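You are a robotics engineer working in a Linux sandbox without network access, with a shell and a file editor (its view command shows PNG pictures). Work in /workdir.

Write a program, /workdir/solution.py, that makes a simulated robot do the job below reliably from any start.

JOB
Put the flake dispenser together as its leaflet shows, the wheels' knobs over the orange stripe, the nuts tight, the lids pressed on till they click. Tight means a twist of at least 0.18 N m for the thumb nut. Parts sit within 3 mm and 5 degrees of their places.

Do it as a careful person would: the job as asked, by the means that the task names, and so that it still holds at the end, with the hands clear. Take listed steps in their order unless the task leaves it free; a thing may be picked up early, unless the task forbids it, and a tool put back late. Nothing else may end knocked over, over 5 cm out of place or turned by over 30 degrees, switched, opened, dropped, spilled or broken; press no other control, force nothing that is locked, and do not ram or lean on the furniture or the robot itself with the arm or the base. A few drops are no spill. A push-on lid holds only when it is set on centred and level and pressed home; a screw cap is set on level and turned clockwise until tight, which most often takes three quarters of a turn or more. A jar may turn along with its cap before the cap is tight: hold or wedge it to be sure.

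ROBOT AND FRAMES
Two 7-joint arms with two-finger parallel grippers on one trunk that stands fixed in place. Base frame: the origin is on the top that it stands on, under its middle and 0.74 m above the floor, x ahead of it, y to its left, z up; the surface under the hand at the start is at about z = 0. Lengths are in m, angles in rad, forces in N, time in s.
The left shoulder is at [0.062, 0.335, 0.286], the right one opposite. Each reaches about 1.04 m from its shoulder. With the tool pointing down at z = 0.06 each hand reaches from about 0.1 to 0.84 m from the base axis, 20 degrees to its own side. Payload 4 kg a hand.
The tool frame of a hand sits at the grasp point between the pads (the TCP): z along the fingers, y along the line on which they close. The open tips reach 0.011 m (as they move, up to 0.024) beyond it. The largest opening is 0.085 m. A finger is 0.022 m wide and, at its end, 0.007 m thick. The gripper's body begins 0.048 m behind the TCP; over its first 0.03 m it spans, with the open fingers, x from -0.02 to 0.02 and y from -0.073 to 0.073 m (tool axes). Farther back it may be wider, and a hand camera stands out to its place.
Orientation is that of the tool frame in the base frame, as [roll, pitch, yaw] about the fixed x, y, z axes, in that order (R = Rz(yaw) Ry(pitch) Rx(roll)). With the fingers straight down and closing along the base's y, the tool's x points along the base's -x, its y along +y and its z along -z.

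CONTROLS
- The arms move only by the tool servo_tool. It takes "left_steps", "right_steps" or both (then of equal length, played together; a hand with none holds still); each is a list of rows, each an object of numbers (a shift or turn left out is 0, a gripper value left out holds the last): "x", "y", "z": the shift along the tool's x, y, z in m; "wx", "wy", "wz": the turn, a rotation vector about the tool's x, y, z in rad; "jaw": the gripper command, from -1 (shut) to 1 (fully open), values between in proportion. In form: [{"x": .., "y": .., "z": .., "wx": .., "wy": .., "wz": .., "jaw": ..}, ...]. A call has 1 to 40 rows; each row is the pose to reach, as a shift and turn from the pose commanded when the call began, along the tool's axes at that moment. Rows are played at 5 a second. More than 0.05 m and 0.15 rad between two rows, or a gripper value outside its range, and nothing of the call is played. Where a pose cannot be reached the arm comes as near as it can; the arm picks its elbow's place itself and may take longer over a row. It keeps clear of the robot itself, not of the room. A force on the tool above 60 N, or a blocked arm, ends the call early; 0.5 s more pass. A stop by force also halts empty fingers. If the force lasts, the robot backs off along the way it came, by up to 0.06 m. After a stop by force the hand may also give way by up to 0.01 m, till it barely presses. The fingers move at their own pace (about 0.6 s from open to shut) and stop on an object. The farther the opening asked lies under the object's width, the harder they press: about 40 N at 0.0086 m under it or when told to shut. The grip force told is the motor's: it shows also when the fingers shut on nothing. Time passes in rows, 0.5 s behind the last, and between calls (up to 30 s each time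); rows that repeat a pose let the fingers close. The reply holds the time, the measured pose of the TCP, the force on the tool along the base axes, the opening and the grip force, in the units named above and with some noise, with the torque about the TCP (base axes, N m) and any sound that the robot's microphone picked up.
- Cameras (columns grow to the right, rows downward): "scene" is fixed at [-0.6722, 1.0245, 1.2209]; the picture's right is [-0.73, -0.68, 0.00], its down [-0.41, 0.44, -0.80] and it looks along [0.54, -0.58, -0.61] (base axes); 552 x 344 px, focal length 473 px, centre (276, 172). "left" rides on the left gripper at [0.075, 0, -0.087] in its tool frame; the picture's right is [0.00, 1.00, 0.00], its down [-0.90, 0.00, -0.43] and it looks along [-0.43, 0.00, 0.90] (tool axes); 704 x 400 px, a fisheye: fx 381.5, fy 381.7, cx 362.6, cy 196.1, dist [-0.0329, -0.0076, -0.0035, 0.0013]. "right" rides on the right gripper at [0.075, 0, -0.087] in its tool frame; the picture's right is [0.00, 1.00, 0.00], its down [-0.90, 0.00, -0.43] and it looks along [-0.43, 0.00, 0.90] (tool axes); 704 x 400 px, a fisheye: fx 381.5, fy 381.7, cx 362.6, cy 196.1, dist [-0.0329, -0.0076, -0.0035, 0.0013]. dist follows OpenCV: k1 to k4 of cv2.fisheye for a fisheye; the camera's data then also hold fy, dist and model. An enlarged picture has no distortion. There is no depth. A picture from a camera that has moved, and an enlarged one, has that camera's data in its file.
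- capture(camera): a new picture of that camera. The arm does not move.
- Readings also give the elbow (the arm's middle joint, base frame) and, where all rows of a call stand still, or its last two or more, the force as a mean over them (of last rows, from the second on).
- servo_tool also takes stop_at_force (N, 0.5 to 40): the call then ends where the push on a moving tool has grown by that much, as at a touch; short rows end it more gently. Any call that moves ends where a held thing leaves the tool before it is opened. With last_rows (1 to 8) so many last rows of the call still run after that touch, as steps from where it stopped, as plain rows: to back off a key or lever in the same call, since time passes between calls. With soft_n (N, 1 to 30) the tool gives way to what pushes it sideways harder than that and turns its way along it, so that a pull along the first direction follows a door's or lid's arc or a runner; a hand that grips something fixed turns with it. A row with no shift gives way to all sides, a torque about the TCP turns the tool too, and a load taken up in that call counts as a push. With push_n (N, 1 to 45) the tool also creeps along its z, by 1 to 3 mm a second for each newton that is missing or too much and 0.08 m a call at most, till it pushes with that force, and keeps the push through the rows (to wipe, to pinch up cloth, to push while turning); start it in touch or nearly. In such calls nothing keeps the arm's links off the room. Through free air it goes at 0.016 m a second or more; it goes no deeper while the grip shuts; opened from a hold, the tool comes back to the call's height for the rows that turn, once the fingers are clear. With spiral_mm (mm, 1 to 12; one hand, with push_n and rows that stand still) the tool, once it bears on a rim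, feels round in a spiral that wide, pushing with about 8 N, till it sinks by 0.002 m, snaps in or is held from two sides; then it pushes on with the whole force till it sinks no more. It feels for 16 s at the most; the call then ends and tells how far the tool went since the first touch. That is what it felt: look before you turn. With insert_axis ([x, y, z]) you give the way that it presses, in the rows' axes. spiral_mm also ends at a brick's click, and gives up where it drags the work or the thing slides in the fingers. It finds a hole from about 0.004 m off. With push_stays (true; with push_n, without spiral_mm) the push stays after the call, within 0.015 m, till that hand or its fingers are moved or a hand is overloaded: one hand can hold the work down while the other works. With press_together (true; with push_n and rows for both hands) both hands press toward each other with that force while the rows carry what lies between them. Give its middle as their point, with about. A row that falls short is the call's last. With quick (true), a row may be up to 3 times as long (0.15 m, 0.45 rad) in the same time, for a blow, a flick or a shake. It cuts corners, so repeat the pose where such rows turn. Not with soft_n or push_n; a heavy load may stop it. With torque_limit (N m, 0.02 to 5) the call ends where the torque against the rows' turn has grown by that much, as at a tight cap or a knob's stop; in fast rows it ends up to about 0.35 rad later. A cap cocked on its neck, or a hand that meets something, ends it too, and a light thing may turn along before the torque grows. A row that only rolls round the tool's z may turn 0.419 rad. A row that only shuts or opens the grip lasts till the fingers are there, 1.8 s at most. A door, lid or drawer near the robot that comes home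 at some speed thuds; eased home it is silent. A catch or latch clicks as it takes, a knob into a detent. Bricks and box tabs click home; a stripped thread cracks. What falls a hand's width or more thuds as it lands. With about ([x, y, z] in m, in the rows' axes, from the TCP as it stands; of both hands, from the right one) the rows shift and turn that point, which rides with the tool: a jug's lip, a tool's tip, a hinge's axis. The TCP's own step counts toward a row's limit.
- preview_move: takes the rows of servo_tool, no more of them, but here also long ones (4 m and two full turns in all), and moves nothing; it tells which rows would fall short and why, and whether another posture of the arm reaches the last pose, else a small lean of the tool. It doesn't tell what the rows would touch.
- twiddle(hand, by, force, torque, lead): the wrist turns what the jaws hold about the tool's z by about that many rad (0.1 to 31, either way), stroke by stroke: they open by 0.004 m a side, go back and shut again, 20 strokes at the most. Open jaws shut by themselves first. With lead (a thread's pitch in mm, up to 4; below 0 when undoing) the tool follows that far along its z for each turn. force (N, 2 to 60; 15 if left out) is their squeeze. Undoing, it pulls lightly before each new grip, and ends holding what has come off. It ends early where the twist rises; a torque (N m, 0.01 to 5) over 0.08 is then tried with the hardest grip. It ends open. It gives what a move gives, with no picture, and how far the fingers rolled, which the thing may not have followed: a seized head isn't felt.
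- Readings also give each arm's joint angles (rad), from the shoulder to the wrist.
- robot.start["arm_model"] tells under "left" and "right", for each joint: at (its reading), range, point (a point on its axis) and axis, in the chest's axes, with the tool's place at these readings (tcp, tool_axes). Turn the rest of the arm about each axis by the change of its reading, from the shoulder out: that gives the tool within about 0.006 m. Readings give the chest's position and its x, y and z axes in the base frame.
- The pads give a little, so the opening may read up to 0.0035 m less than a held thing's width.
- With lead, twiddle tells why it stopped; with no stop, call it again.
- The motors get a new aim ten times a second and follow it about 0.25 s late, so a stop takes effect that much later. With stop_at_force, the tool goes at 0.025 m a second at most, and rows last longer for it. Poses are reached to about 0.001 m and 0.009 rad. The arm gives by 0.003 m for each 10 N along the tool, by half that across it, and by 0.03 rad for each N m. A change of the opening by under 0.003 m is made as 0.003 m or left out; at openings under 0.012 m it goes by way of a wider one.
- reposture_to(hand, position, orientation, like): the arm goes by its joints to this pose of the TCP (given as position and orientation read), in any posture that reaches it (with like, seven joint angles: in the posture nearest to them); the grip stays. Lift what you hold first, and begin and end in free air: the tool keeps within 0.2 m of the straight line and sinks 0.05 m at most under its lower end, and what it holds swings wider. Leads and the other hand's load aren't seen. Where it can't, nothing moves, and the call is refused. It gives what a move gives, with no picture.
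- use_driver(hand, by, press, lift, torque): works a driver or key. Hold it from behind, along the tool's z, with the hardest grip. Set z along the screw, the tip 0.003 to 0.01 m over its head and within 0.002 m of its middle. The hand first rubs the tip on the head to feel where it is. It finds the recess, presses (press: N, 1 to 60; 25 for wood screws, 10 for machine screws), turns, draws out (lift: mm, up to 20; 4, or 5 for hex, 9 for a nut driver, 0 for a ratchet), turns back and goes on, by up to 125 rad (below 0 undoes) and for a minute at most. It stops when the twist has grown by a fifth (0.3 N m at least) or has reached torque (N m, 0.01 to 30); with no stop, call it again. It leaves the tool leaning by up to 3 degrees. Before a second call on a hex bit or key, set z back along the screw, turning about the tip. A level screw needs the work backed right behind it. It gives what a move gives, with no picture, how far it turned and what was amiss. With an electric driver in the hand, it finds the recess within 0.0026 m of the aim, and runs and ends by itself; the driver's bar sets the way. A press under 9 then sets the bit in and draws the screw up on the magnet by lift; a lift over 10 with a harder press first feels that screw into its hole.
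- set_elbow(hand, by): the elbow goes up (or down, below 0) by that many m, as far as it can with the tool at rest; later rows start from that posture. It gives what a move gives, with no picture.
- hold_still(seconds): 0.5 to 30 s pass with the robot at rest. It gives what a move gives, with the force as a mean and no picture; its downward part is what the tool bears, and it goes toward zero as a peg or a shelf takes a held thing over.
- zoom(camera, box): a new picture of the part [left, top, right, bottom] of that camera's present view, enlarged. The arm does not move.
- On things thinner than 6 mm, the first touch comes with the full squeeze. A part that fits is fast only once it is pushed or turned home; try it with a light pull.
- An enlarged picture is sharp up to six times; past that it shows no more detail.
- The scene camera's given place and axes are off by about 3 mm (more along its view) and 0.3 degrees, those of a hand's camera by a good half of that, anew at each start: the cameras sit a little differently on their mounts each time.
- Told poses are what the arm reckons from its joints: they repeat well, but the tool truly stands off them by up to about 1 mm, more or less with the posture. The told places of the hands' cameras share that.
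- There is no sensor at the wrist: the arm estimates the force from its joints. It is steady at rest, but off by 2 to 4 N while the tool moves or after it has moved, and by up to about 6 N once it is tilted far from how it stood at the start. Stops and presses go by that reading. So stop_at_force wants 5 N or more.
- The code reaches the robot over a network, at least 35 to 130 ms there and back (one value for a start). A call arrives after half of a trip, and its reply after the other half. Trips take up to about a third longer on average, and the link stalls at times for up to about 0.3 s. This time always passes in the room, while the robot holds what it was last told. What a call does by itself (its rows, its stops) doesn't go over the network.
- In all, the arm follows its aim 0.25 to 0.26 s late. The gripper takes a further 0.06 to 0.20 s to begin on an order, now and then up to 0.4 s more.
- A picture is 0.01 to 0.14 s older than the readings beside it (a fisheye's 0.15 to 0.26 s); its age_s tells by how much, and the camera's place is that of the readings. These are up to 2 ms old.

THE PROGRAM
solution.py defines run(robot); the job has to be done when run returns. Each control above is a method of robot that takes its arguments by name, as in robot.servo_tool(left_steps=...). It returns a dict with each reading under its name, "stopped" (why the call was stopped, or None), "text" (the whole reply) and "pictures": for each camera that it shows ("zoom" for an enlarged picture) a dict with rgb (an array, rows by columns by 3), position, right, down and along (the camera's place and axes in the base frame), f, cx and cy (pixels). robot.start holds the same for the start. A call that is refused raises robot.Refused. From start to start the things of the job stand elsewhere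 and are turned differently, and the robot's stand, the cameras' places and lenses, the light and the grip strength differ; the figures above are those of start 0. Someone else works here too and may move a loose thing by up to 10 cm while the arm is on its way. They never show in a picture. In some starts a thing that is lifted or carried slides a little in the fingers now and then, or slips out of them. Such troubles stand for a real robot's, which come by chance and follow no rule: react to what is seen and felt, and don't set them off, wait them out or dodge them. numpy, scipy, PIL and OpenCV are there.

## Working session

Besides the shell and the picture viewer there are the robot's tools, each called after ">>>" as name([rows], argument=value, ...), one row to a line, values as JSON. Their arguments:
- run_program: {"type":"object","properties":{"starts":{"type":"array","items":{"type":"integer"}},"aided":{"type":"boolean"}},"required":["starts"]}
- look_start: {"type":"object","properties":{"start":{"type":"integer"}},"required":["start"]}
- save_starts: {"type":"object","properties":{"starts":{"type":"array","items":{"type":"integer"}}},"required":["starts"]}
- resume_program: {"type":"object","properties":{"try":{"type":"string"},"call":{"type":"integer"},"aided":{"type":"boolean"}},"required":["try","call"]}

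Start 0 reads:
t: 0.0
left_position: [0.539, 0.0673, 0.3121]
left_orientation: [3.141, 0.0, 3.142]
left_force: [0.0, 0.0, 0.0]
left_torque: [0.0, 0.0, 0.0]
left_grip_width: 0.0852
left_grasp_force: 0.1
left_joint angles: [0.288, 0.625, -0.445, 1.023, 0.255, 1.543, 2.477]
left_elbow: [0.2959, 0.2661, 0.629]
right_position: [0.4635, -0.4034, 0.3068]
right_orientation: [-3.14, 0.001, 3.14]
right_force: [0.0, 0.0, 0.0]
right_torque: [0.0, 0.0, 0.0]
right_grip_width: 0.0852
right_grasp_force: 0.0
right_joint angles: [0.695, 0.468, 1.337, 1.593, -0.457, 1.443, -2.466]
right_elbow: [0.217, -0.2129, 0.659]
chest position: [-0.0, -0.0001, 0.2858]
chest axes: [[1.0, -0.0001, 0.0], [0.0001, 1.0, 0.0], [0.0, 0.0, 1.0]]
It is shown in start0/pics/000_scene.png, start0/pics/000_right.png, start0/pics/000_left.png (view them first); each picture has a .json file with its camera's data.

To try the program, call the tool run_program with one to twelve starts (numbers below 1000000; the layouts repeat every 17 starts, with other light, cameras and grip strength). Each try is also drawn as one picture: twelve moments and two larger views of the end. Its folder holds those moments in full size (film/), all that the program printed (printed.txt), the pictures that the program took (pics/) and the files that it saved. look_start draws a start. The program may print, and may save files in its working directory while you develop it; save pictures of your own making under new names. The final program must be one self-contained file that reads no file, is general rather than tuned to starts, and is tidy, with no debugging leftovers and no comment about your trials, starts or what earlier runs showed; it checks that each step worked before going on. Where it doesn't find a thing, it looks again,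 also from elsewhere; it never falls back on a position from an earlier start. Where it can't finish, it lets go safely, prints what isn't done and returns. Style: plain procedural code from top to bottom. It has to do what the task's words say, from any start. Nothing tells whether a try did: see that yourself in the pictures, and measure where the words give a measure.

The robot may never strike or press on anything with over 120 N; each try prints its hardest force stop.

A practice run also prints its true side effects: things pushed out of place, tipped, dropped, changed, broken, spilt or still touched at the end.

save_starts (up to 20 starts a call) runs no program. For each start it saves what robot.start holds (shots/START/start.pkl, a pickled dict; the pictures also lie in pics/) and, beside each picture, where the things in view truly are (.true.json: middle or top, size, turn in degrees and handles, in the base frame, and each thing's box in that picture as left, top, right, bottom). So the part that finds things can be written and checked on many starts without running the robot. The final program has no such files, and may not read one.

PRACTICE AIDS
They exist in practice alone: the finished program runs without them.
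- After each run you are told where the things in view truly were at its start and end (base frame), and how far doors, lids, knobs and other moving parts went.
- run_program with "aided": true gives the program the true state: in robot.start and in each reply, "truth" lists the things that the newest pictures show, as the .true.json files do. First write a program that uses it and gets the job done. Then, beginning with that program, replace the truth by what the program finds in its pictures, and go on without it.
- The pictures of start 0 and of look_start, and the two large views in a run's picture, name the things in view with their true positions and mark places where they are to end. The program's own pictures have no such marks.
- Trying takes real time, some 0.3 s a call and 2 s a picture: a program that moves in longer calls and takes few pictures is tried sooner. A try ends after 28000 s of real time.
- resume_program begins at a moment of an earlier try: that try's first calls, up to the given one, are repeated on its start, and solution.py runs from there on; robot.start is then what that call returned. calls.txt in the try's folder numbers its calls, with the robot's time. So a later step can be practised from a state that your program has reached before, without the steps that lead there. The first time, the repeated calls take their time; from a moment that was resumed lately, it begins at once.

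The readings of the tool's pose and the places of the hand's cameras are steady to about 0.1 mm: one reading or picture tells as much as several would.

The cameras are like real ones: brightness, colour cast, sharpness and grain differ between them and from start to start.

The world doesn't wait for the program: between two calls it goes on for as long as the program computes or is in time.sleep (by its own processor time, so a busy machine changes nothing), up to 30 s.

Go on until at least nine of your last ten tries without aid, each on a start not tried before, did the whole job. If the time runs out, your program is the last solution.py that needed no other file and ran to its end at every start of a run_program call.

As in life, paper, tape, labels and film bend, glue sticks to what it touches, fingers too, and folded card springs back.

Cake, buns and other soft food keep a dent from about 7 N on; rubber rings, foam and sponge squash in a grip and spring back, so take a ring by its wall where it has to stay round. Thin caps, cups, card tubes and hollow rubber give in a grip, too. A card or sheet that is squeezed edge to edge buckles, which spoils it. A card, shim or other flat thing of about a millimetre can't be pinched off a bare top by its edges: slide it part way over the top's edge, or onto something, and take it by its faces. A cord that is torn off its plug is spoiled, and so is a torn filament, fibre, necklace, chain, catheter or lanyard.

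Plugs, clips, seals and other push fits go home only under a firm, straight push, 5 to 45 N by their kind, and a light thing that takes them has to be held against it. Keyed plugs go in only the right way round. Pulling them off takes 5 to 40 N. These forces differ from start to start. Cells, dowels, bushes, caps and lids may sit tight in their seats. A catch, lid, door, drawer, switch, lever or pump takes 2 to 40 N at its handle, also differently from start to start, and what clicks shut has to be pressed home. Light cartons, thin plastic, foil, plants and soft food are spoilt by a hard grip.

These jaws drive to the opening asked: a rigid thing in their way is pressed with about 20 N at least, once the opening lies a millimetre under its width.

```bash
cd /workdir; ls -laR . | head -50; cat start0/pics/*.json; nproc; python3 -V
```

```text
.:
total 16
drwxr-xr-x  4 agent agent 4096 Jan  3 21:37 .
drwxr-xr-x 22 root  root  4096 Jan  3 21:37 ..
drwxr-xr-x  2 agent agent 4096 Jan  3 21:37 pics
drwxr-xr-x  3 agent agent 4096 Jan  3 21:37 start0

./pics:
total 8
drwxr-xr-x 2 agent agent 4096 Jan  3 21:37 .
drwxr-xr-x 4 agent agent 4096 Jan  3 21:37 ..

./start0:
total 12
drwxr-xr-x 3 agent agent 4096 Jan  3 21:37 .
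drwxr-xr-x 4 agent agent 4096 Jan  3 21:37 ..
drwxr-xr-x 2 agent agent 4096 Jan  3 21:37 pics

./start0/pics:
total 1044
drwxr-xr-x 2 agent agent   4096 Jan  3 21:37 .
drwxr-xr-x 3 agent agent   4096 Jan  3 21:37 ..
-rw-r--r-- 1 agent agent    273 Jan  1  1970 000_left.json
-rw-r--r-- 1 agent agent 396085 Jan  1  1970 000_left.png
-rw-r--r-- 1 agent agent    273 Jan  1  1970 000_right.json
-rw-r--r-- 1 agent agent 352240 Jan  1  1970 000_right.png
-rw-r--r-- 1 agent agent    200 Jan  1  1970 000_scene.json
-rw-r--r-- 1 agent agent 295307 Jan  1  1970 000_scene.png
{"position": [0.4638, 0.0678, 0.4001], "right": [0.0012, 1.0, 0.0007], "down": [0.9027, -0.0013, 0.4302], "along": [0.4302, 0.0001, -0.9027], "f": 381.5, "cx": 362.6, "cy": 196.1, "fy": 381.7, "dist": [-0.0329, -0.0076, -0.0035, 0.0013], "model": "fisheye", "age_s": 0.166}{"position": [0.3886, -0.4038, 0.3935], "right": [0.002, 1.0, -0.0001], "down": [0.9021, -0.0017, 0.4315], "along": [0.4315, -0.001, -0.9021], "f": 381.5, "cx": 362.6, "cy": 196.1, "fy": 381.7, "dist": [-0.0329, -0.0076, -0.0035, 0.0013], "model": "fisheye", "age_s": 0.18}{"position": [-0.6722, 1.0245, 1.2209], "right": [-0.7297, -0.6838, 0.0], "down": [-0.4145, 0.4423, -0.7953], "along": [0.5438, -0.5803, -0.6062], "f": 472.6, "cx": 276.0, "cy": 172.0, "age_s": 0.043}2
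Python 3.13.15
```

View /workdir/start0/pics/000_scene.png

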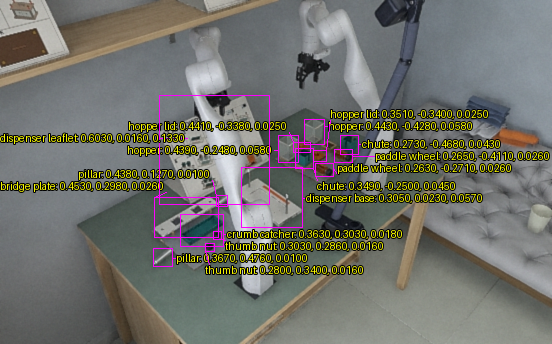

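View /workdir/start0/pics/000_left.png

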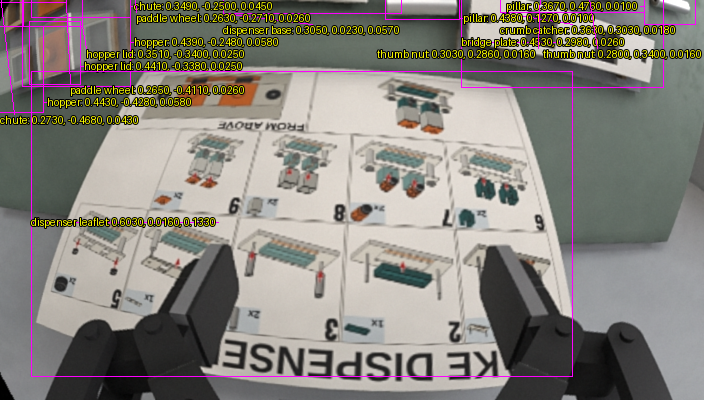

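View /workdir/start0/pics/000_right.png

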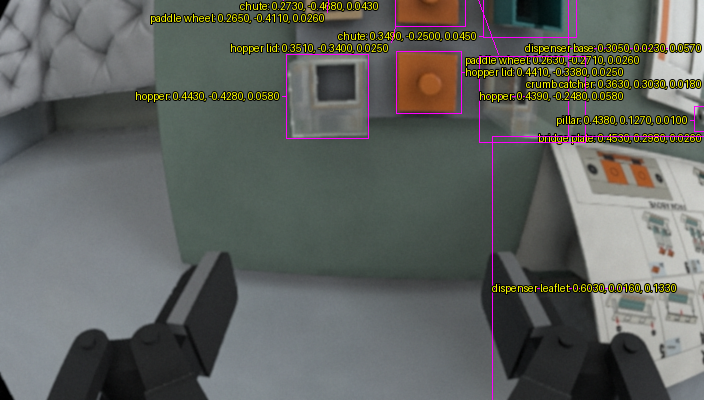

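>>> save_starts(starts=[0,1,2,3,4,5,6,7,8,9,10,11,12,13,14,15,16])

```text
shots/0: start.pkl, pics/000_scene.true.json, pics/000_right.true.json, pics/000_left.true.json
shots/1: start.pkl, pics/000_scene.true.json, pics/000_right.true.json, pics/000_left.true.json
shots/2: start.pkl, pics/000_scene.true.json, pics/000_right.true.json, pics/000_left.true.json
shots/3: start.pkl, pics/000_scene.true.json, pics/000_right.true.json, pics/000_left.true.json
shots/4: start.pkl, pics/000_scene.true.json, pics/000_right.true.json, pics/000_left.true.json
shots/5: start.pkl, pics/000_scene.true.json, pics/000_right.true.json, pics/000_left.true.json
shots/6: start.pkl, pics/000_scene.true.json, pics/000_right.true.json, pics/000_left.true.json
shots/7: start.pkl, pics/000_scene.true.json, pics/000_right.true.json, pics/000_left.true.json
shots/8: start.pkl, pics/000_scene.true.json, pics/000_right.true.json, pics/000_left.true.json
shots/9: start.pkl, pics/000_scene.true.json, pics/000_right.true.json, pics/000_left.true.json
shots/10: start.pkl, pics/000_scene.true.json, pics/000_right.true.json, pics/000_left.true.json
shots/11: start.pkl, pics/000_scene.true.json, pics/000_right.true.json, pics/000_left.true.json
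shots/12: start.pkl, pics/000_scene.true.json, pics/000_right.true.json, pics/000_left.true.json
shots/13: start.pkl, pics/000_scene.true.json, pics/000_right.true.json, pics/000_left.true.json
shots/14: start.pkl, pics/000_scene.true.json, pics/000_right.true.json, pics/000_left.true.json
shots/15: start.pkl, pics/000_scene.true.json, pics/000_right.true.json, pics/000_left.true.json
shots/16: start.pkl, pics/000_scene.true.json, pics/000_right.true.json, pics/000_left.true.json
```

>>> look_start(start=1)

```text
t: 0.0
left_position: [0.3747, -0.0335, 0.329]
left_orientation: [-3.142, 0.0, 3.14]
left_force: [0.0, 0.0, 0.0]
left_torque: [0.0, 0.0, 0.0]
left_grip_width: 0.0852
left_grasp_force: 0.1
left_joint angles: [0.859, 0.412, 0.007, 1.265, -0.003, 1.466, 2.292]
left_elbow: [0.174, 0.206, 0.6721]
right_position: [0.4436, -0.6389, 0.2442]
right_orientation: [-3.141, 0.0, -3.141]
right_force: [0.0, 0.0, 0.0]
right_torque: [0.0, 0.0, 0.0]
right_grip_width: 0.0852
right_grasp_force: 0.0
right_joint angles: [-0.532, 0.485, 0.236, 1.431, -0.115, 1.237, -2.361]
right_elbow: [0.2281, -0.4351, 0.6568]
chest position: [0.0001, -0.0001, 0.2857]
chest axes: [[1.0, 0.0, 0.0], [0.0, 1.0, 0.0], [0.0, 0.0, 1.0]]
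pictures: runs/002_start1/pics/000_scene.png, runs/002_start1/pics/000_right.png, runs/002_start1/pics/000_left.png
```

```bash
cd /workdir; ls shots/0 shots/0/pics; cat shots/0/pics/000_scene.true.json; echo; python3 -c "
import pickle
d=pickle.load(open('shots/0/start.pkl','rb'))
for k,v in d.items():
    if k=='pictures':
        for c,p in v.items(): print(c,{a:(b if a!='rgb' else b.shape) for a,b in p.items()})
    else: print(k,v)
"; pip list 2>/dev/null; free -g
```

```text
shots/0:
pics
start.pkl

shots/0/pics:
000_left.json
000_left.png
000_left.true.json
000_right.json
000_right.png
000_right.true.json
000_scene.json
000_scene.png
000_scene.true.json
{"time_s": 0.0, "things": [{"name": "dispenser base", "centre": [0.305, 0.023, 0.057], "size": [0.26, 0.12, 0.114], "yaw": -4.0, "tilt": 0, "foot_top_z": [0.0, 0.114], "box": [241, 167, 302, 227]}, {"name": "crumb catcher", "centre": [0.363, 0.303, 0.018], "size": [0.15, 0.055, 0.02], "yaw": -93.0, "tilt": 0, "foot_top_z": [0.008, 0.028], "box": [180, 214, 223, 246]}, {"name": "bridge plate", "centre": [0.453, 0.298, 0.026], "size": [0.25, 0.056, 0.008], "yaw": -93.0, "tilt": 0, "foot_top_z": [0.022, 0.03], "box": [154, 197, 218, 237]}, {"name": "pillar", "centre": [0.367, 0.476, 0.01], "size": [0.022, 0.022, 0.07], "yaw": 6.0, "tilt": 90, "foot_top_z": [-0.004, 0.024], "box": [153, 248, 172, 266]}, {"name": "chute", "centre": [0.349, -0.25, 0.045], "size": [0.052, 0.052, 0.07], "yaw": -89.0, "tilt": 0, "foot_top_z": [0.01, 0.08], "box": [295, 148, 313, 168]}, {"name": "paddle wheel", "centre": [0.263, -0.271, 0.026], "size": [0.035, 0.082, 0.035], "yaw": -89.0, "tilt": 0, "foot_top_z": [0.008, 0.043], "box": [315, 163, 333, 176]}, {"name": "hopper", "centre": [0.439, -0.248, 0.058], "size": [0.059, 0.059, 0.094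], "yaw": -89.0, "tilt": 0, "foot_top_z": [0.011, 0.105], "box": [278, 135, 298, 162]}, {"name": "pillar", "centre": [0.438, 0.127, 0.01], "size": [0.022, 0.022, 0.07], "yaw": -177.0, "tilt": 90, "foot_top_z": [-0.004, 0.024], "box": [216, 195, 227, 206]}, {"name": "chute", "centre": [0.273, -0.468, 0.043], "size": [0.052, 0.052, 0.07], "yaw": 180.0, "tilt": 0, "foot_top_z": [0.008, 0.078], "box": [340, 135, 358, 154]}, {"name": "paddle wheel", "centre": [0.265, -0.411, 0.026], "size": [0.035, 0.082, 0.035], "yaw": -89.0, "tilt": 0, "foot_top_z": [0.008, 0.043], "box": [334, 149, 352, 162]}, {"name": "hopper", "centre": [0.443, -0.428, 0.058], "size": [0.059, 0.059, 0.094], "yaw": -89.0, "tilt": 0, "foot_top_z": [0.011, 0.105], "box": [304, 119, 324, 144]}, {"name": "thumb nut", "centre": [0.28, 0.34, 0.016], "size": [0.028, 0.028, 0.016], "yaw": -93.0, "tilt": 0, "foot_top_z": [0.008, 0.024], "box": [205, 243, 214, 251]}, {"name": "hopper lid", "centre": [0.351, -0.34, 0.025], "size": [0.06, 0.06, 0.028], "yaw": -89.0, "tilt": 0, "foot_top_z": [0.011, 0.039], "box": [313, 150, 326, 161]}, {"name": "thumb nut", "centre": [0.303, 0.286, 0.016], "size": [0.028, 0.028, 0.016], "yaw": -98.0, "tilt": 0, "foot_top_z": [0.008, 0.024], "box": [213, 231, 221, 239]}, {"name": "hopper lid", "centre": [0.441, -0.338, 0.025], "size": [0.06, 0.06, 0.028], "yaw": -89.0, "tilt": 0, "foot_top_z": [0.011, 0.039], "box": [293, 142, 310, 152]}, {"name": "dispenser leaflet", "centre": [0.603, 0.016, 0.133], "size": [0.42, 0.193, 0.265], "yaw": -94.0, "tilt": 0, "foot_top_z": [0.0, 0.265], "box": [159, 95, 269, 204]}]}
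stopped None
text t: 0.0
left_position: [0.539, 0.0673, 0.3121]
left_orientation: [3.141, 0.0, 3.142]
left_force: [0.0, 0.0, 0.0]
left_torque: [0.0, 0.0, 0.0]
left_grip_width: 0.0852
left_grasp_force: 0.1
left_joint angles: [0.288, 0.625, -0.445, 1.023, 0.255, 1.543, 2.477]
left_elbow: [0.2959, 0.2661, 0.629]
right_position: [0.4635, -0.4034, 0.3068]
right_orientation: [-3.14, 0.001, 3.14]
right_force: [0.0, 0.0, 0.0]
right_torque: [0.0, 0.0, 0.0]
right_grip_width: 0.0852
right_grasp_force: 0.0
right_joint angles: [0.695, 0.468, 1.337, 1.593, -0.457, 1.443, -2.466]
right_elbow: [0.217, -0.2129, 0.659]
chest position: [-0.0, -0.0001, 0.2858]
chest axes: [[1.0, -0.0001, 0.0], [0.0001, 1.0, 0.0], [0.0, 0.0, 1.0]]
t 0.0
left_position [0.539, 0.0673, 0.3121]
left_orientation [3.141, 0.0, 3.142]
left_force [0.0, 0.0, 0.0]
left_torque [0.0, 0.0, 0.0]
left_grip_width 0.0852
left_grasp_force 0.1
left_joint angles [0.288, 0.625, -0.445, 1.023, 0.255, 1.543, 2.477]
left_elbow [0.2959, 0.2661, 0.629]
right_position [0.4635, -0.4034, 0.3068]
right_orientation [-3.14, 0.001, 3.14]
right_force [0.0, 0.0, 0.0]
right_torque [0.0, 0.0, 0.0]
right_grip_width 0.0852
right_grasp_force 0.0
right_joint angles [0.695, 0.468, 1.337, 1.593, -0.457, 1.443, -2.466]
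right_elbow [0.217, -0.2129, 0.659]
chest position [-0.0, -0.0001, 0.2858]
chest axes [[1.0, -0.0001, 0.0], [0.0001, 1.0, 0.0], [0.0, 0.0, 1.0]]
scene {'position': array([-0.6722,  1.0245,  1.2209]), 'right': array([-0.7297, -0.6838,  0.    ]), 'down': array([-0.4145,  0.4423, -0.7953]), 'along': array([ 0.5438, -0.5803, -0.6062]), 'f': 472.6, 'cx': 276.0, 'cy': 172.0, 'age_s': 0.043, 'rgb': (344, 552, 3)}
right {'position': array([ 0.3886, -0.4038,  0.3935]), 'right': array([ 2.e-03,  1.e+00, -1.e-04]), 'down': array([ 0.9021, -0.0017,  0.4315]), 'along': array([ 0.4315, -0.001 , -0.9021]), 'f': 381.5, 'cx': 362.6, 'cy': 196.1, 'fy': 381.7, 'dist': array([-0.0329, -0.0076, -0.0035,  0.0013]), 'model': 'fisheye', 'age_s': 0.18, 'rgb': (400, 704, 3)}
left {'position': array([0.4638, 0.0678, 0.4001]), 'right': array([1.2e-03, 1.0e+00, 7.0e-04]), 'down': array([ 0.9027, -0.0013,  0.4302]), 'along': array([ 4.302e-01,  1.000e-04, -9.027e-01]), 'f': 381.5, 'cx': 362.6, 'cy': 196.1, 'fy': 381.7, 'dist': array([-0.0329, -0.0076, -0.0035,  0.0013]), 'model': 'fisheye', 'age_s': 0.166, 'rgb': (400, 704, 3)}
arm_model {'left': {'at': [0.28815, 0.62535, -0.44523, 1.02206, 0.25464, 1.54322, 2.47715], 'range': [[-3.05433, 3.05433], [-2.19911, 2.19911], [-3.05433, 3.05433], [0.03491, 2.53073], [-3.05433, 3.05433], [-2.04204, 2.04204], [-3.05433, 3.05433]], 'point': [[0.06, 0.33, -0.1283], [0.0615, 0.3352, 0.0], [0.1814, 0.3063, 0.1706], [0.2957, 0.2664, 0.3428], [0.4559, 0.133, 0.3386], [0.5392, 0.0676, 0.3356], [0.539, 0.0674, 0.1682]], 'axis': [[0.0, 0.0, -1.0], [0.2842, 0.9588, 0.0], [0.5612, -0.1663, 0.8108], [0.5913, 0.766, -0.2521], [0.7869, -0.6165, -0.0278], [0.6167, 0.7872, -0.0003], [-0.0003, -0.0001, -1.0]], 'slides': [False, False, False, False, False, False, False], 'tcp':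 [0.539, 0.0674, 0.0261], 'tool_axes': [[-1.0, 0.0001, 0.0003], [0.0001, 1.0, -0.0001], [-0.0003, -0.0001, -1.0]]}, 'right': {'at': [0.69516, 0.4681, 1.33675, 1.59383, -0.45797, 1.44391, -2.46632], 'range': [[-3.05433, 3.05433], [-2.19911, 2.19911], [-3.05433, 3.05433], [0.03491, 2.53073], [-3.05433, 3.05433], [-2.04204, 2.04204], [-3.05433, 3.05433]], 'point': [[0.06, -0.33, -0.1283], [0.0634, -0.3341, 0.0], [0.1404, -0.2782, 0.1878], [0.2166, -0.2128, 0.3727], [0.3812, -0.3375, 0.3438], [0.4633, -0.4031, 0.3306], [0.4635, -0.4032, 0.1631]], 'axis': [[0.0, 0.0, 1.0], [-0.6405, 0.768, 0.0], [-0.3465, -0.289, -0.8925], [0.5181, 0.7342, -0.4388], [-0.7738, 0.6209, 0.1252], [0.6258, 0.78, -0.0002], [-0.0009, 0.0009, 1.0]], 'slides': [False, False, False, False, False, False, False], 'tcp': [0.4637, -0.4033, 0.0211], 'tool_axes': [[-1.0, 0.0009, -0.0009], [0.0009, 1.0, -0.0009], [0.0009, -0.0009, -1.0]]}}
               total        used        free      shared  buff/cache   available
Mem:               3           0           3           0           0           3
Swap:              0           0           0
```

View /workdir/runs/002_start1/pics/000_scene.png

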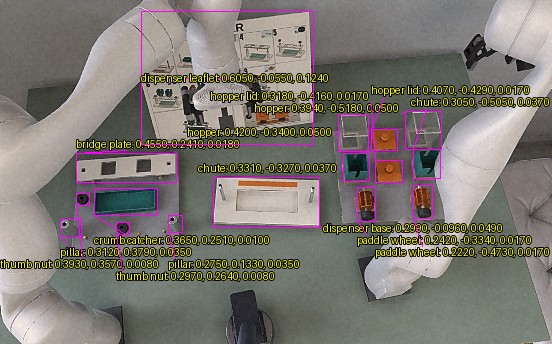

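View /workdir/runs/002_start1/pics/000_left.png

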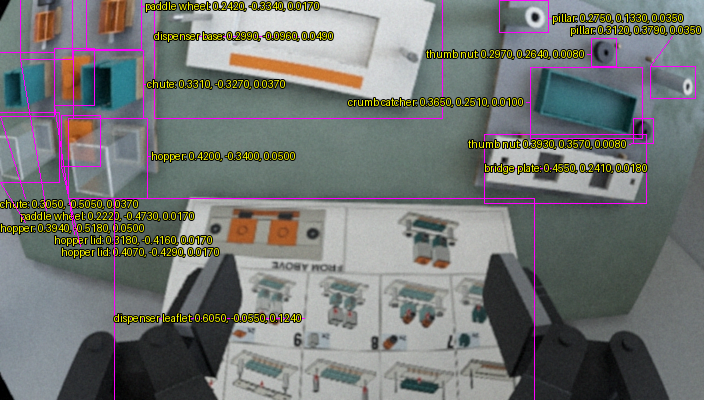

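```bash
cd /workdir; cat > tab.py <<'E'
import json,pickle,numpy as np
for s in range(17):
    d=pickle.load(open(f'shots/{s}/start.pkl','rb'))
    print('==',s,'L',d['left_position'],'R',d['right_position'],'cam',d['pictures']['scene']['position'],d['pictures']['scene']['f'],d['pictures']['scene']['rgb'].shape,d['pictures']['left']['rgb'].shape,d['pictures']['left']['f'],d['pictures']['left'].get('model'),'chest',d['chest position'], d['arm_model']['left']['point'][0])
    seen={}
    for c in ['scene','left','right']:
        for t in json.load(open(f'shots/{s}/pics/000_{c}.true.json'))['things']:
            seen[(t['name'],tuple(t['centre']))]=t
    for k in sorted(seen):
        t=seen[k]; print('  ',t['name'][:14].ljust(14),t['centre'],t['yaw'],t['tilt'],t['foot_top_z'][0], t['size'] if s<2 or t['name']=='dispenser base' else '')
E
python3 tab.py > tab.txt; head -c 28000 tab.txt
```

```text
== 0 L [0.539, 0.0673, 0.3121] R [0.4635, -0.4034, 0.3068] cam [-0.6722  1.0245  1.2209] 472.6 (344, 552, 3) (400, 704, 3) 381.5 fisheye chest [-0.0, -0.0001, 0.2858] [0.06, 0.33, -0.1283]
   bridge plate   [0.453, 0.298, 0.026] -93.0 0 0.022 [0.25, 0.056, 0.008]
   chute          [0.273, -0.468, 0.043] 180.0 0 0.008 [0.052, 0.052, 0.07]
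   chute          [0.349, -0.25, 0.045] -89.0 0 0.01 [0.052, 0.052, 0.07]
   crumb catcher  [0.363, 0.303, 0.018] -93.0 0 0.008 [0.15, 0.055, 0.02]
   dispenser base [0.305, 0.023, 0.057] -4.0 0 0.0 [0.26, 0.12, 0.114]
   dispenser leaf [0.603, 0.016, 0.133] -94.0 0 0.0 [0.42, 0.193, 0.265]
   hopper         [0.439, -0.248, 0.058] -89.0 0 0.011 [0.059, 0.059, 0.094]
   hopper         [0.443, -0.428, 0.058] -89.0 0 0.011 [0.059, 0.059, 0.094]
   hopper lid     [0.351, -0.34, 0.025] -89.0 0 0.011 [0.06, 0.06, 0.028]
   hopper lid     [0.441, -0.338, 0.025] -89.0 0 0.011 [0.06, 0.06, 0.028]
   paddle wheel   [0.263, -0.271, 0.026] -89.0 0 0.008 [0.035, 0.082, 0.035]
   paddle wheel   [0.265, -0.411, 0.026] -89.0 0 0.008 [0.035, 0.082, 0.035]
   pillar         [0.367, 0.476, 0.01] 6.0 90 -0.004 [0.022, 0.022, 0.07]
   pillar         [0.438, 0.127, 0.01] -177.0 90 -0.004 [0.022, 0.022, 0.07]
   thumb nut      [0.28, 0.34, 0.016] -93.0 0 0.008 [0.028, 0.028, 0.016]
   thumb nut      [0.303, 0.286, 0.016] -98.0 0 0.008 [0.028, 0.028, 0.016]
== 1 L [0.3747, -0.0335, 0.329] R [0.4436, -0.6389, 0.2442] cam [-0.1066 -0.0403  1.1242] 472.6 (344, 552, 3) (400, 704, 3) 381.5 fisheye chest [0.0001, -0.0001, 0.2857] [0.06, 0.33, -0.1283]
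   bridge plate   [0.455, 0.241, 0.018] -96.0 0 0.014 [0.25, 0.056, 0.008]
   chute          [0.305, -0.505, 0.037] -98.0 0 0.002 [0.052, 0.052, 0.07]
   chute          [0.331, -0.327, 0.037] -98.0 0 0.002 [0.052, 0.052, 0.07]
   crumb catcher  [0.365, 0.251, 0.01] -96.0 0 0.0 [0.15, 0.055, 0.02]
   dispenser base [0.299, -0.096, 0.049] 77.0 0 -0.008 [0.26, 0.12, 0.114]
   dispenser leaf [0.605, -0.055, 0.124] -92.0 0 -0.008 [0.42, 0.193, 0.265]
   hopper         [0.394, -0.518, 0.05] -98.0 0 0.003 [0.059, 0.059, 0.094]
   hopper         [0.42, -0.34, 0.05] -98.0 0 0.003 [0.059, 0.059, 0.094]
   hopper lid     [0.318, -0.416, 0.017] -98.0 0 0.003 [0.06, 0.06, 0.028]
   hopper lid     [0.407, -0.429, 0.017] -98.0 0 0.003 [0.06, 0.06, 0.028]
   paddle wheel   [0.222, -0.473, 0.017] -98.0 0 0.0 [0.035, 0.082, 0.035]
   paddle wheel   [0.242, -0.334, 0.017] -98.0 0 0.0 [0.035, 0.082, 0.035]
   pillar         [0.275, 0.133, 0.035] -155.0 0 0.0 [0.022, 0.022, 0.07]
   pillar         [0.312, 0.379, 0.035] -16.0 0 0.0 [0.022, 0.022, 0.07]
   thumb nut      [0.297, 0.264, 0.008] -46.0 0 0.0 [0.028, 0.028, 0.016]
   thumb nut      [0.393, 0.357, 0.008] 74.0 0 0.0 [0.028, 0.028, 0.016]
== 2 L [0.4398, 0.1347, 0.3379] R [0.4488, -0.3071, 0.302] cam [-0.2576 -0.8616  1.0183] 472.6 (344, 552, 3) (400, 704, 3) 381.5 fisheye chest [-0.0, -0.0, 0.2858] [0.06, 0.33, -0.1283]
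   bridge plate   [0.437, 0.334, 0.022] -80.0 0 0.018 
   chute          [0.277, -0.167, 0.039] 64.0 0 0.004 
   chute          [0.348, -0.383, 0.041] -96.0 0 0.006 
   crumb catcher  [0.339, 0.219, 0.014] 103.0 0 0.004 
   dispenser base [0.335, 0.007, 0.053] -13.0 0 -0.004 [0.26, 0.12, 0.114]
   hopper         [0.438, -0.392, 0.054] -96.0 0 0.007 
   hopper         [0.455, -0.213, 0.054] -96.0 0 0.007 
   hopper board   [0.357, -0.294, 0.01] -96.0 0 -0.004 
   hopper lid     [0.357, -0.294, 0.021] -96.0 0 0.007 
   hopper lid     [0.446, -0.303, 0.021] -96.0 0 0.007 
   paddle wheel   [0.263, -0.355, 0.022] -96.0 0 0.004 
   paddle wheel   [0.283, -0.277, 0.022] -10.0 0 0.004 
   pillar         [0.282, 0.21, 0.039] -80.0 0 0.004 
   pillar         [0.339, 0.425, 0.039] -7.0 0 0.004 
   thumb nut      [0.286, 0.331, 0.012] 103.0 0 0.004 
   thumb nut      [0.29, 0.429, 0.012] -60.0 0 0.004 
== 3 L [0.4471, 0.1065, 0.242] R [0.457, -0.2945, 0.2549] cam [ 0.0064 -0.0156  1.0993] 472.6 (344, 552, 3) (400, 704, 3) 381.5 fisheye chest [0.0001, 0.0002, 0.2857] [0.06, 0.33, -0.1283]
   bridge plate   [0.486, 0.288, 0.018] -93.0 0 0.014 
   chute          [0.345, -0.425, 0.037] -93.0 0 0.002 
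   chute          [0.356, -0.245, 0.037] -93.0 0 0.002 
   crumb catcher  [0.387, 0.254, 0.01] 107.0 0 0.0 
   dispenser base [0.291, 0.006, 0.049] 60.0 0 -0.008 [0.26, 0.12, 0.114]
   hopper         [0.435, -0.43, 0.05] -93.0 0 0.003 
   hopper         [0.446, -0.251, 0.05] -93.0 0 0.003 
   hopper board   [0.351, -0.335, 0.006] -93.0 0 -0.008 
   hopper lid     [0.351, -0.335, 0.017] -93.0 0 0.003 
   hopper lid     [0.44, -0.34, 0.017] -93.0 0 0.003 
   paddle wheel   [0.267, -0.34, 0.018] -156.0 0 0.0 
   paddle wheel   [0.268, -0.26, 0.018] -93.0 0 0.0 
   pillar         [0.306, 0.203, 0.035] -93.0 0 0.0 
   pillar         [0.359, 0.378, 0.035] -170.0 0 0.0 
   thumb nut      [0.313, 0.331, 0.008] -93.0 0 0.0 
   thumb nut      [0.431, 0.399, 0.008] -62.0 0 0.0 
== 4 L [0.4464, 0.1086, 0.3005] R [0.4287, -0.3338, 0.2502] cam [-9.0000e-04  4.2000e-03  1.1332e+00] 472.6 (344, 552, 3) (400, 704, 3) 381.5 fisheye chest [0.0001, -0.0, 0.286] [0.06, 0.33, -0.1283]
   bridge plate   [0.437, 0.311, 0.019] -84.0 0 0.015 
   chute          [0.326, -0.306, 0.036] 125.0 0 0.001 
   chute          [0.447, -0.499, 0.019] -172.0 90 -0.007 
   crumb catcher  [0.347, 0.301, 0.011] -84.0 0 0.001 
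   dispenser base [0.341, 0.015, 0.05] -35.0 0 -0.007 [0.26, 0.12, 0.114]
   hopper         [0.497, -0.197, 0.051] -83.0 0 0.004 
   hopper         [0.518, -0.376, 0.051] -83.0 0 0.004 
   hopper board   [0.418, -0.297, 0.007] -83.0 0 -0.007 
   hopper lid     [0.418, -0.297, 0.018] -83.0 0 0.004 
   hopper lid     [0.507, -0.287, 0.018] -83.0 0 0.004 
   paddle wheel   [0.34, -0.377, 0.019] -83.0 0 0.001 
   paddle wheel   [0.348, -0.179, 0.019] 171.0 0 0.001 
   pillar         [0.273, 0.197, 0.036] -84.0 0 0.001 
   pillar         [0.321, 0.41, 0.036] 31.0 0 0.001 
   thumb nut      [0.259, 0.324, 0.009] -84.0 0 0.001 
   thumb nut      [0.291, 0.276, 0.009] 166.0 0 0.001 
== 5 L [0.3761, 0.0179, 0.274] R [0.4358, -0.4509, 0.2893] cam [-0.3713 -1.1361  1.3504] 472.6 (344, 552, 3) (400, 704, 3) 381.5 fisheye chest [0.0001, 0.0, 0.2857] [0.06, 0.33, -0.1283]
   bridge plate   [0.404, 0.3, 0.023] -87.0 0 0.019 
   chute          [0.335, -0.454, 0.042] -95.0 0 0.007 
   chute          [0.353, -0.18, 0.023] -13.0 90 -0.003 
   crumb catcher  [0.298, 0.286, 0.015] 95.0 0 0.005 
   dispenser base [0.373, 0.0, 0.054] -75.0 0 -0.003 [0.26, 0.12, 0.114]
   dispenser leaf [0.592, -0.02, 0.13] -89.0 0 -0.003 
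   hopper         [0.425, -0.461, 0.055] -95.0 0 0.008 
   hopper         [0.44, -0.282, 0.055] -95.0 0 0.008 
   hopper lid     [0.343, -0.364, 0.022] -95.0 0 0.008 
   hopper lid     [0.433, -0.372, 0.022] -95.0 0 0.008 
   paddle wheel   [0.25, -0.426, 0.023] -95.0 0 0.005 
   paddle wheel   [0.262, -0.34, 0.023] -32.0 0 0.005 
   pillar         [0.245, 0.174, 0.04] -22.0 0 0.005 
   pillar         [0.245, 0.408, 0.04] 108.0 0 0.005 
   thumb nut      [0.234, 0.225, 0.013] -104.0 0 0.005 
   thumb nut      [0.297, 0.422, 0.013] 21.0 0 0.005 
== 6 L [0.5001, 0.214, 0.2708] R [0.4912, -0.2327, 0.3125] cam [-0.6798 -1.5086  1.5745] 472.6 (344, 552, 3) (400, 704, 3) 381.5 fisheye chest [0.0001, -0.0, 0.2858] [0.06, 0.33, -0.1283]
   bridge plate   [0.442, 0.316, 0.019] -89.0 0 0.015 
   chute          [0.293, -0.095, 0.019] 16.0 90 -0.007 
   chute          [0.353, -0.499, 0.019] -100.0 90 -0.007 
   crumb catcher  [0.352, 0.315, 0.011] -89.0 0 0.001 
   dispenser base [0.334, 0.055, 0.05] 26.0 0 -0.007 [0.26, 0.12, 0.114]
   dispenser leaf [0.643, 0.029, 0.126] -88.0 0 -0.007 
   hopper         [0.485, -0.375, 0.051] -87.0 0 0.004 
   hopper         [0.501, -0.083, 0.023] -1.0 90 -0.007 
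   hopper lid     [0.391, -0.29, 0.018] -87.0 0 0.004 
   hopper lid     [0.48, -0.285, 0.018] -87.0 0 0.004 
   paddle wheel   [0.3, -0.224, 0.019] -87.0 0 0.001 
   paddle wheel   [0.307, -0.364, 0.019] -87.0 0 0.001 
   pillar         [0.296, 0.217, 0.036] -51.0 0 0.001 
   pillar         [0.424, 0.486, 0.028] -65.0 0 -0.007 
   thumb nut      [0.276, 0.387, 0.009] -73.0 0 0.001 
   thumb nut      [0.364, 0.208, 0.009] -65.0 0 0.001 
== 7 L [0.3758, 0.0154, 0.2652] R [0.538, -0.3809, 0.2632] cam [ 0.07   -0.9478  0.3421] 472.6 (344, 552, 3) (400, 704, 3) 381.5 fisheye chest [0.0001, 0.0001, 0.2857] [0.06, 0.33, -0.1283]
   bridge plate   [0.361, 0.337, 0.021] -77.0 0 0.017 
   chute          [0.382, -0.245, 0.04] -84.0 0 0.005 
   chute          [0.401, -0.424, 0.04] -84.0 0 0.005 
   crumb catcher  [0.273, 0.316, 0.013] -77.0 0 0.003 
   dispenser base [0.336, -0.024, 0.052] 23.0 0 -0.005 [0.26, 0.12, 0.114]
   dispenser leaf [0.6, 0.031, 0.127] -84.0 0 -0.005 
   hopper         [0.471, -0.236, 0.053] -84.0 0 0.006 
   hopper         [0.49, -0.414, 0.053] -84.0 0 0.006 
   hopper lid     [0.391, -0.335, 0.02] -84.0 0 0.006 
   hopper lid     [0.481, -0.325, 0.02] -84.0 0 0.006 
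   paddle wheel   [0.297, -0.274, 0.02] -84.0 0 0.003 
   paddle wheel   [0.312, -0.414, 0.02] -84.0 0 0.003 
   pillar         [0.237, 0.428, 0.038] -116.0 0 0.003 
   pillar         [0.252, 0.195, 0.038] 12.0 0 0.003 
   thumb nut      [0.205, 0.282, 0.011] 29.0 0 0.003 
   thumb nut      [0.31, 0.207, 0.011] -137.0 0 0.003 
== 8 L [0.4576, 0.0439, 0.2699] R [0.4518, -0.4494, 0.2932] cam [-0.1122  0.4032  0.9829] 324.8 (344, 552, 3) (400, 704, 3) 381.5 fisheye chest [-0.0002, -0.0001, 0.2857] [0.06, 0.33, -0.1283]
   bridge plate   [0.428, 0.263, 0.023] -87.0 0 0.019 
   chute          [0.291, -0.443, 0.042] -93.0 0 0.007 
   chute          [0.302, -0.263, 0.042] -93.0 0 0.007 
   crumb catcher  [0.319, 0.278, 0.015] -77.0 0 0.005 
   dispenser base [0.281, -0.021, 0.054] 178.0 0 -0.003 [0.26, 0.12, 0.114]
   dispenser leaf [0.586, -0.098, 0.13] -94.0 0 -0.003 
   hopper         [0.199, -0.499, 0.049] -144.0 11 -0.005 
   hopper         [0.392, -0.269, 0.055] -93.0 0 0.008 
   hopper lid     [0.297, -0.353, 0.022] -93.0 0 0.008 
   hopper lid     [0.386, -0.359, 0.022] -93.0 0 0.008 
   paddle wheel   [0.206, -0.418, 0.023] -93.0 0 0.005 
   paddle wheel   [0.214, -0.278, 0.023] -93.0 0 0.005 
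   pillar         [0.259, 0.158, 0.04] -87.0 0 0.005 
   pillar         [0.363, 0.42, 0.032] -18.0 0 -0.003 
   thumb nut      [0.255, 0.22, 0.013] -87.0 0 0.005 
   thumb nut      [0.334, 0.139, 0.013] -69.0 0 0.005 
== 9 L [0.4548, 0.0695, 0.2801] R [0.5244, -0.4231, 0.2975] cam [0.0292 0.136  1.152 ] 324.4 (344, 552, 3) (400, 704, 3) 381.5 fisheye chest [-0.0, -0.0, 0.2857] [0.06, 0.33, -0.1283]
   bridge plate   [0.422, 0.341, 0.025] -82.0 0 0.021 
   chute          [0.31, -0.285, 0.042] 29.0 0 0.007 
   chute          [0.399, -0.363, 0.044] -83.0 0 0.009 
   crumb catcher  [0.333, 0.328, 0.017] -82.0 0 0.007 
   dispenser base [0.296, 0.043, 0.056] -134.0 0 -0.001 [0.26, 0.12, 0.114]
   dispenser leaf [0.62, 0.076, 0.131] -85.0 0 -0.001 
   hopper         [0.467, -0.174, 0.057] -83.0 0 0.01 
   hopper         [0.576, -0.446, 0.028] -53.0 90 -0.001 
   hopper lid     [0.316, -0.429, 0.018] 94.0 12 -0.002 
   hopper lid     [0.478, -0.263, 0.024] -83.0 0 0.01 
   paddle wheel   [0.294, -0.214, 0.024] -83.0 0 0.007 
   paddle wheel   [0.31, -0.353, 0.024] -83.0 0 0.007 
   pillar         [0.26, 0.439, 0.042] -79.0 0 0.007 
   pillar         [0.271, 0.357, 0.042] 17.0 0 0.007 
   thumb nut      [0.274, 0.302, 0.015] -40.0 0 0.007 
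   thumb nut      [0.308, 0.498, 0.007] -70.0 0 -0.001 
== 10 L [0.5435, 0.0041, 0.3022] R [0.2021, -0.6388, 0.3429] cam [-0.1121 -0.0934  1.148 ] 440.0 (344, 552, 3) (400, 704, 3) 381.5 fisheye chest [0.0001, -0.0002, 0.2858] [0.06, 0.33, -0.1283]
   bridge plate   [0.417, 0.289, 0.024] -84.0 0 0.02 
   chute          [0.294, -0.477, 0.043] -94.0 0 0.008 
   chute          [0.307, -0.298, 0.043] -94.0 0 0.008 
   crumb catcher  [0.328, 0.28, 0.016] -84.0 0 0.006 
   dispenser base [0.332, -0.028, 0.055] -20.0 0 -0.002 [0.26, 0.12, 0.114]
   dispenser leaf [0.589, -0.144, 0.13] -100.0 0 -0.002 
   hopper         [0.383, -0.484, 0.056] -94.0 0 0.009 
   hopper         [0.397, -0.304, 0.056] -94.0 0 0.009 
   hopper lid     [0.3, -0.388, 0.023] -94.0 0 0.009 
   hopper lid     [0.39, -0.394, 0.023] -94.0 0 0.009 
   paddle wheel   [0.216, -0.394, 0.023] 41.0 0 0.006 
   paddle wheel   [0.219, -0.311, 0.023] -94.0 0 0.006 
   pillar         [0.307, 0.386, 0.041] -17.0 0 0.006 
   pillar         [0.499, 0.157, 0.033] -87.0 0 -0.002 
   thumb nut      [0.322, 0.143, 0.011] -141.0 51 -0.01 
   thumb nut      [0.375, 0.159, 0.014] 94.0 0 0.006 
== 11 L [0.4329, 0.1549, 0.2946] R [0.353, -0.1303, 0.3424] cam [-0.5889  0.8373  0.9011] 472.6 (344, 552, 3) (400, 704, 3) 381.5 fisheye chest [0.0001, -0.0002, 0.286] [0.06, 0.33, -0.1283]
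   bridge plate   [0.379, 0.384, 0.023] -87.0 0 0.019 
   chute          [0.323, -0.162, 0.042] -87.0 0 0.007 
   chute          [0.333, -0.342, 0.042] -87.0 0 0.007 
   crumb catcher  [0.289, 0.379, 0.015] -87.0 0 0.005 
   dispenser base [0.236, 0.13, 0.054] -2.0 0 -0.003 [0.26, 0.12, 0.114]
   dispenser leaf [0.564, 0.164, 0.13] -86.0 0 -0.003 
   hopper         [0.413, -0.157, 0.055] -87.0 0 0.008 
   hopper         [0.427, -0.46, 0.026] 94.0 90 -0.003 
   hopper lid     [0.328, -0.252, 0.022] -87.0 0 0.008 
   hopper lid     [0.418, -0.247, 0.022] -87.0 0 0.008 
   paddle wheel   [0.237, -0.187, 0.023] -87.0 0 0.005 
   paddle wheel   [0.261, -0.397, 0.021] -11.0 12 -0.006 
   pillar         [0.204, 0.516, 0.032] -123.0 0 -0.003 
   pillar         [0.266, 0.259, 0.04] 154.0 0 0.005 
   thumb nut      [0.276, 0.492, 0.013] 123.0 0 0.005 
   thumb nut      [0.324, 0.24, 0.006] -72.0 13 -0.005 
== 12 L [0.4549, 0.0658, 0.2473] R [0.4387, -0.3211, 0.3089] cam [-0.5118 -0.856   0.8478] 472.6 (344, 552, 3) (400, 704, 3) 381.5 fisheye chest [0.0001, 0.0001, 0.2859] [0.06, 0.33, -0.1283]
   bridge plate   [0.378, 0.384, 0.017] -88.0 0 0.013 
   chute          [0.187, -0.082, 0.017] -163.0 90 -0.009 
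   chute          [0.306, -0.361, 0.036] -83.0 0 0.001 
   crumb catcher  [0.288, 0.381, 0.009] -88.0 0 -0.001 
   dispenser base [0.213, 0.049, 0.048] -6.0 0 -0.009 [0.26, 0.12, 0.114]
   dispenser leaf [0.548, 0.065, 0.124] -88.0 0 -0.009 
   hopper         [0.372, -0.171, 0.049] -83.0 0 0.002 
   hopper         [0.395, -0.349, 0.049] -83.0 0 0.002 
   hopper lid     [0.295, -0.271, 0.016] -83.0 0 0.002 
   hopper lid     [0.384, -0.26, 0.016] -83.0 0 0.002 
   paddle wheel   [0.199, -0.213, 0.017] -83.0 0 -0.001 
   paddle wheel   [0.222, -0.401, 0.017] 100.0 0 -0.001 
   pillar         [0.187, 0.231, 0.026] 3.0 0 -0.009 
   pillar         [0.21, 0.386, 0.034] 172.0 0 -0.001 
   thumb nut      [0.235, 0.322, 0.007] 7.0 0 -0.001 
   thumb nut      [0.265, 0.505, 0.007] -107.0 0 -0.001 
== 13 L [0.3739, 0.0395, 0.3533] R [0.3858, -0.2499, 0.3499] cam [-0.1436 -0.9866  1.0225] 472.6 (344, 552, 3) (400, 704, 3) 381.5 fisheye chest [0.0002, 0.0001, 0.2858] [0.06, 0.33, -0.1283]
   bridge plate   [0.392, 0.335, 0.018] -84.0 0 0.014 
   chute          [0.251, -0.169, 0.018] 23.0 90 -0.008 
   chute          [0.4, -0.432, 0.037] -79.0 0 0.002 
   crumb catcher  [0.302, 0.325, 0.01] -84.0 0 0.0 
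   dispenser base [0.38, -0.004, 0.049] -91.0 0 -0.008 [0.26, 0.12, 0.114]
   dispenser leaf [0.6, 0.017, 0.124] -85.0 0 -0.008 
   hopper         [0.453, -0.238, 0.05] -79.0 0 0.003 
   hopper         [0.489, -0.415, 0.05] -79.0 0 0.003 
   hopper lid     [0.383, -0.344, 0.017] -79.0 0 0.003 
   hopper lid     [0.471, -0.327, 0.017] -79.0 0 0.003 
   paddle wheel   [0.284, -0.293, 0.017] -79.0 0 0.0 
   paddle wheel   [0.324, -0.374, 0.017] -173.0 0 0.0 
   pillar         [0.207, 0.41, 0.035] -84.0 0 0.0 
   pillar         [0.251, 0.193, 0.035] -40.0 0 0.0 
   thumb nut      [0.245, 0.316, 0.008] -75.0 0 0.0 
   thumb nut      [0.31, 0.164, 0.0] -168.0 0 -0.008 
== 14 L [0.4582, 0.0381, 0.2501] R [0.4508, -0.4357, 0.2524] cam [ 0.059  -0.092   1.1632] 472.6 (344, 552, 3) (400, 704, 3) 381.5 fisheye chest [0.0002, -0.0001, 0.2859] [0.06, 0.33, -0.1283]
   bridge plate   [0.392, 0.308, 0.017] -83.0 0 0.013 
   chute          [0.371, -0.24, 0.036] -83.0 0 0.001 
   chute          [0.392, -0.418, 0.036] -83.0 0 0.001 
   crumb catcher  [0.302, 0.298, 0.009] -83.0 0 -0.001 
   dispenser base [0.278, -0.034, 0.048] -119.0 0 -0.009 [0.26, 0.12, 0.114]
   dispenser leaf [0.608, 0.006, 0.124] -84.0 0 -0.009 
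   hopper         [0.46, -0.229, 0.049] -83.0 0 0.002 
   hopper         [0.485, -0.529, 0.021] 97.0 90 -0.009 
   hopper lid     [0.381, -0.329, 0.016] -83.0 0 0.002 
   hopper lid     [0.471, -0.319, 0.016] -83.0 0 0.002 
   paddle wheel   [0.287, -0.27, 0.017] -83.0 0 -0.001 
   paddle wheel   [0.321, -0.345, 0.017] -172.0 0 -0.001 
   pillar         [0.207, 0.382, 0.034] -83.0 0 -0.001 
   pillar         [0.449, 0.305, 0.026] -132.0 0 -0.009 
   thumb nut      [0.232, 0.431, 0.001] 172.0 14 -0.011 
   thumb nut      [0.253, 0.187, 0.007] 16.0 0 -0.001 
== 15 L [0.3726, 0.052, 0.3396] R [0.5238, -0.4385, 0.2613] cam [-0.3198 -1.2776  1.2747] 472.6 (344, 552, 3) (400, 704, 3) 381.5 fisheye chest [0.0, -0.0001, 0.2856] [0.06, 0.33, -0.1283]
   bridge plate   [0.47, 0.289, 0.021] -92.0 0 0.017 
   chute          [0.302, -0.212, 0.038] 89.0 0 0.003 
   chute          [0.361, -0.43, 0.04] -92.0 0 0.005 
   crumb catcher  [0.38, 0.292, 0.013] -92.0 0 0.003 
   dispenser base [0.362, 0.001, 0.052] 6.0 0 -0.005 [0.26, 0.12, 0.114]
   hopper         [0.457, -0.253, 0.053] -92.0 0 0.006 
   hopper         [0.544, -0.521, 0.024] -134.0 90 -0.005 
   hopper board   [0.364, -0.34, 0.009] -92.0 0 -0.005 
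   hopper lid     [0.295, -0.334, 0.017] -93.0 0 0.003 
   hopper lid     [0.454, -0.343, 0.02] -92.0 0 0.006 
   paddle wheel   [0.275, -0.407, 0.02] -92.0 0 0.003 
   paddle wheel   [0.28, -0.267, 0.02] -92.0 0 0.003 
   pillar         [0.256, 0.468, 0.005] -171.0 90 -0.009 
   pillar         [0.306, 0.151, 0.03] 126.0 0 -0.005 
   thumb nut      [0.302, 0.347, 0.011] -161.0 0 0.003 
   thumb nut      [0.318, 0.215, 0.011] 156.0 0 0.003 
== 16 L [0.4516, 0.0825, 0.2626] R [0.5612, -0.4428, 0.2526] cam [-0.0164  0.0223  1.122 ] 472.6 (344, 552, 3) (400, 704, 3) 381.5 fisheye chest [-0.0, -0.0001, 0.2859] [0.06, 0.33, -0.1283]
   bridge plate   [0.487, 0.303, 0.02] -97.0 0 0.016 
   chute          [0.309, -0.532, 0.02] -15.0 90 -0.006 
   chute          [0.357, -0.229, 0.039] -96.0 0 0.004 
   crumb catcher  [0.397, 0.314, 0.012] -97.0 0 0.002 
   dispenser base [0.338, 0.096, 0.051] 172.0 0 -0.006 [0.26, 0.12, 0.114]
   dispenser leaf [0.62, -0.074, 0.127] -94.0 0 -0.006 
   hopper         [0.428, -0.417, 0.052] -96.0 0 0.005 
   hopper         [0.447, -0.238, 0.052] -96.0 0 0.005 
   hopper lid     [0.348, -0.319, 0.019] -96.0 0 0.005 
   hopper lid     [0.437, -0.328, 0.019] -96.0 0 0.005 
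   paddle wheel   [0.254, -0.379, 0.02] -96.0 0 0.002 
   paddle wheel   [0.269, -0.24, 0.02] -96.0 0 0.002 
   pillar         [0.302, 0.248, 0.037] 86.0 0 0.002 
   pillar         [0.306, 0.203, 0.037] 141.0 0 0.002 
   thumb nut      [0.33, 0.34, 0.01] -147.0 0 0.002 
   thumb nut      [0.402, 0.437, 0.01] -124.0 0 0.002 
```

```bash
cd /workdir; mkdir -p v; python3 -c "
import pickle,numpy as np,cv2
print(cv2.__version__)
ims=[]
for s in range(17):
    d=pickle.load(open(f'shots/{s}/start.pkl','rb'))
    im=cv2.resize(d['pictures']['scene']['rgb'],(552,344)).copy()
    cv2.putText(im,str(s),(5,25),0,1,(255,255,0),2)
    ims.append(im)
ims.append(ims[0]*0)
for k in range(2):
    g=np.vstack([np.hstack(ims[k*9+r*3:k*9+r*3+3]) for r in range(3)])
    cv2.imwrite(f'v/scenes{k}.png',g[:,:,::-1])
"
```

```text
4.12.0
```

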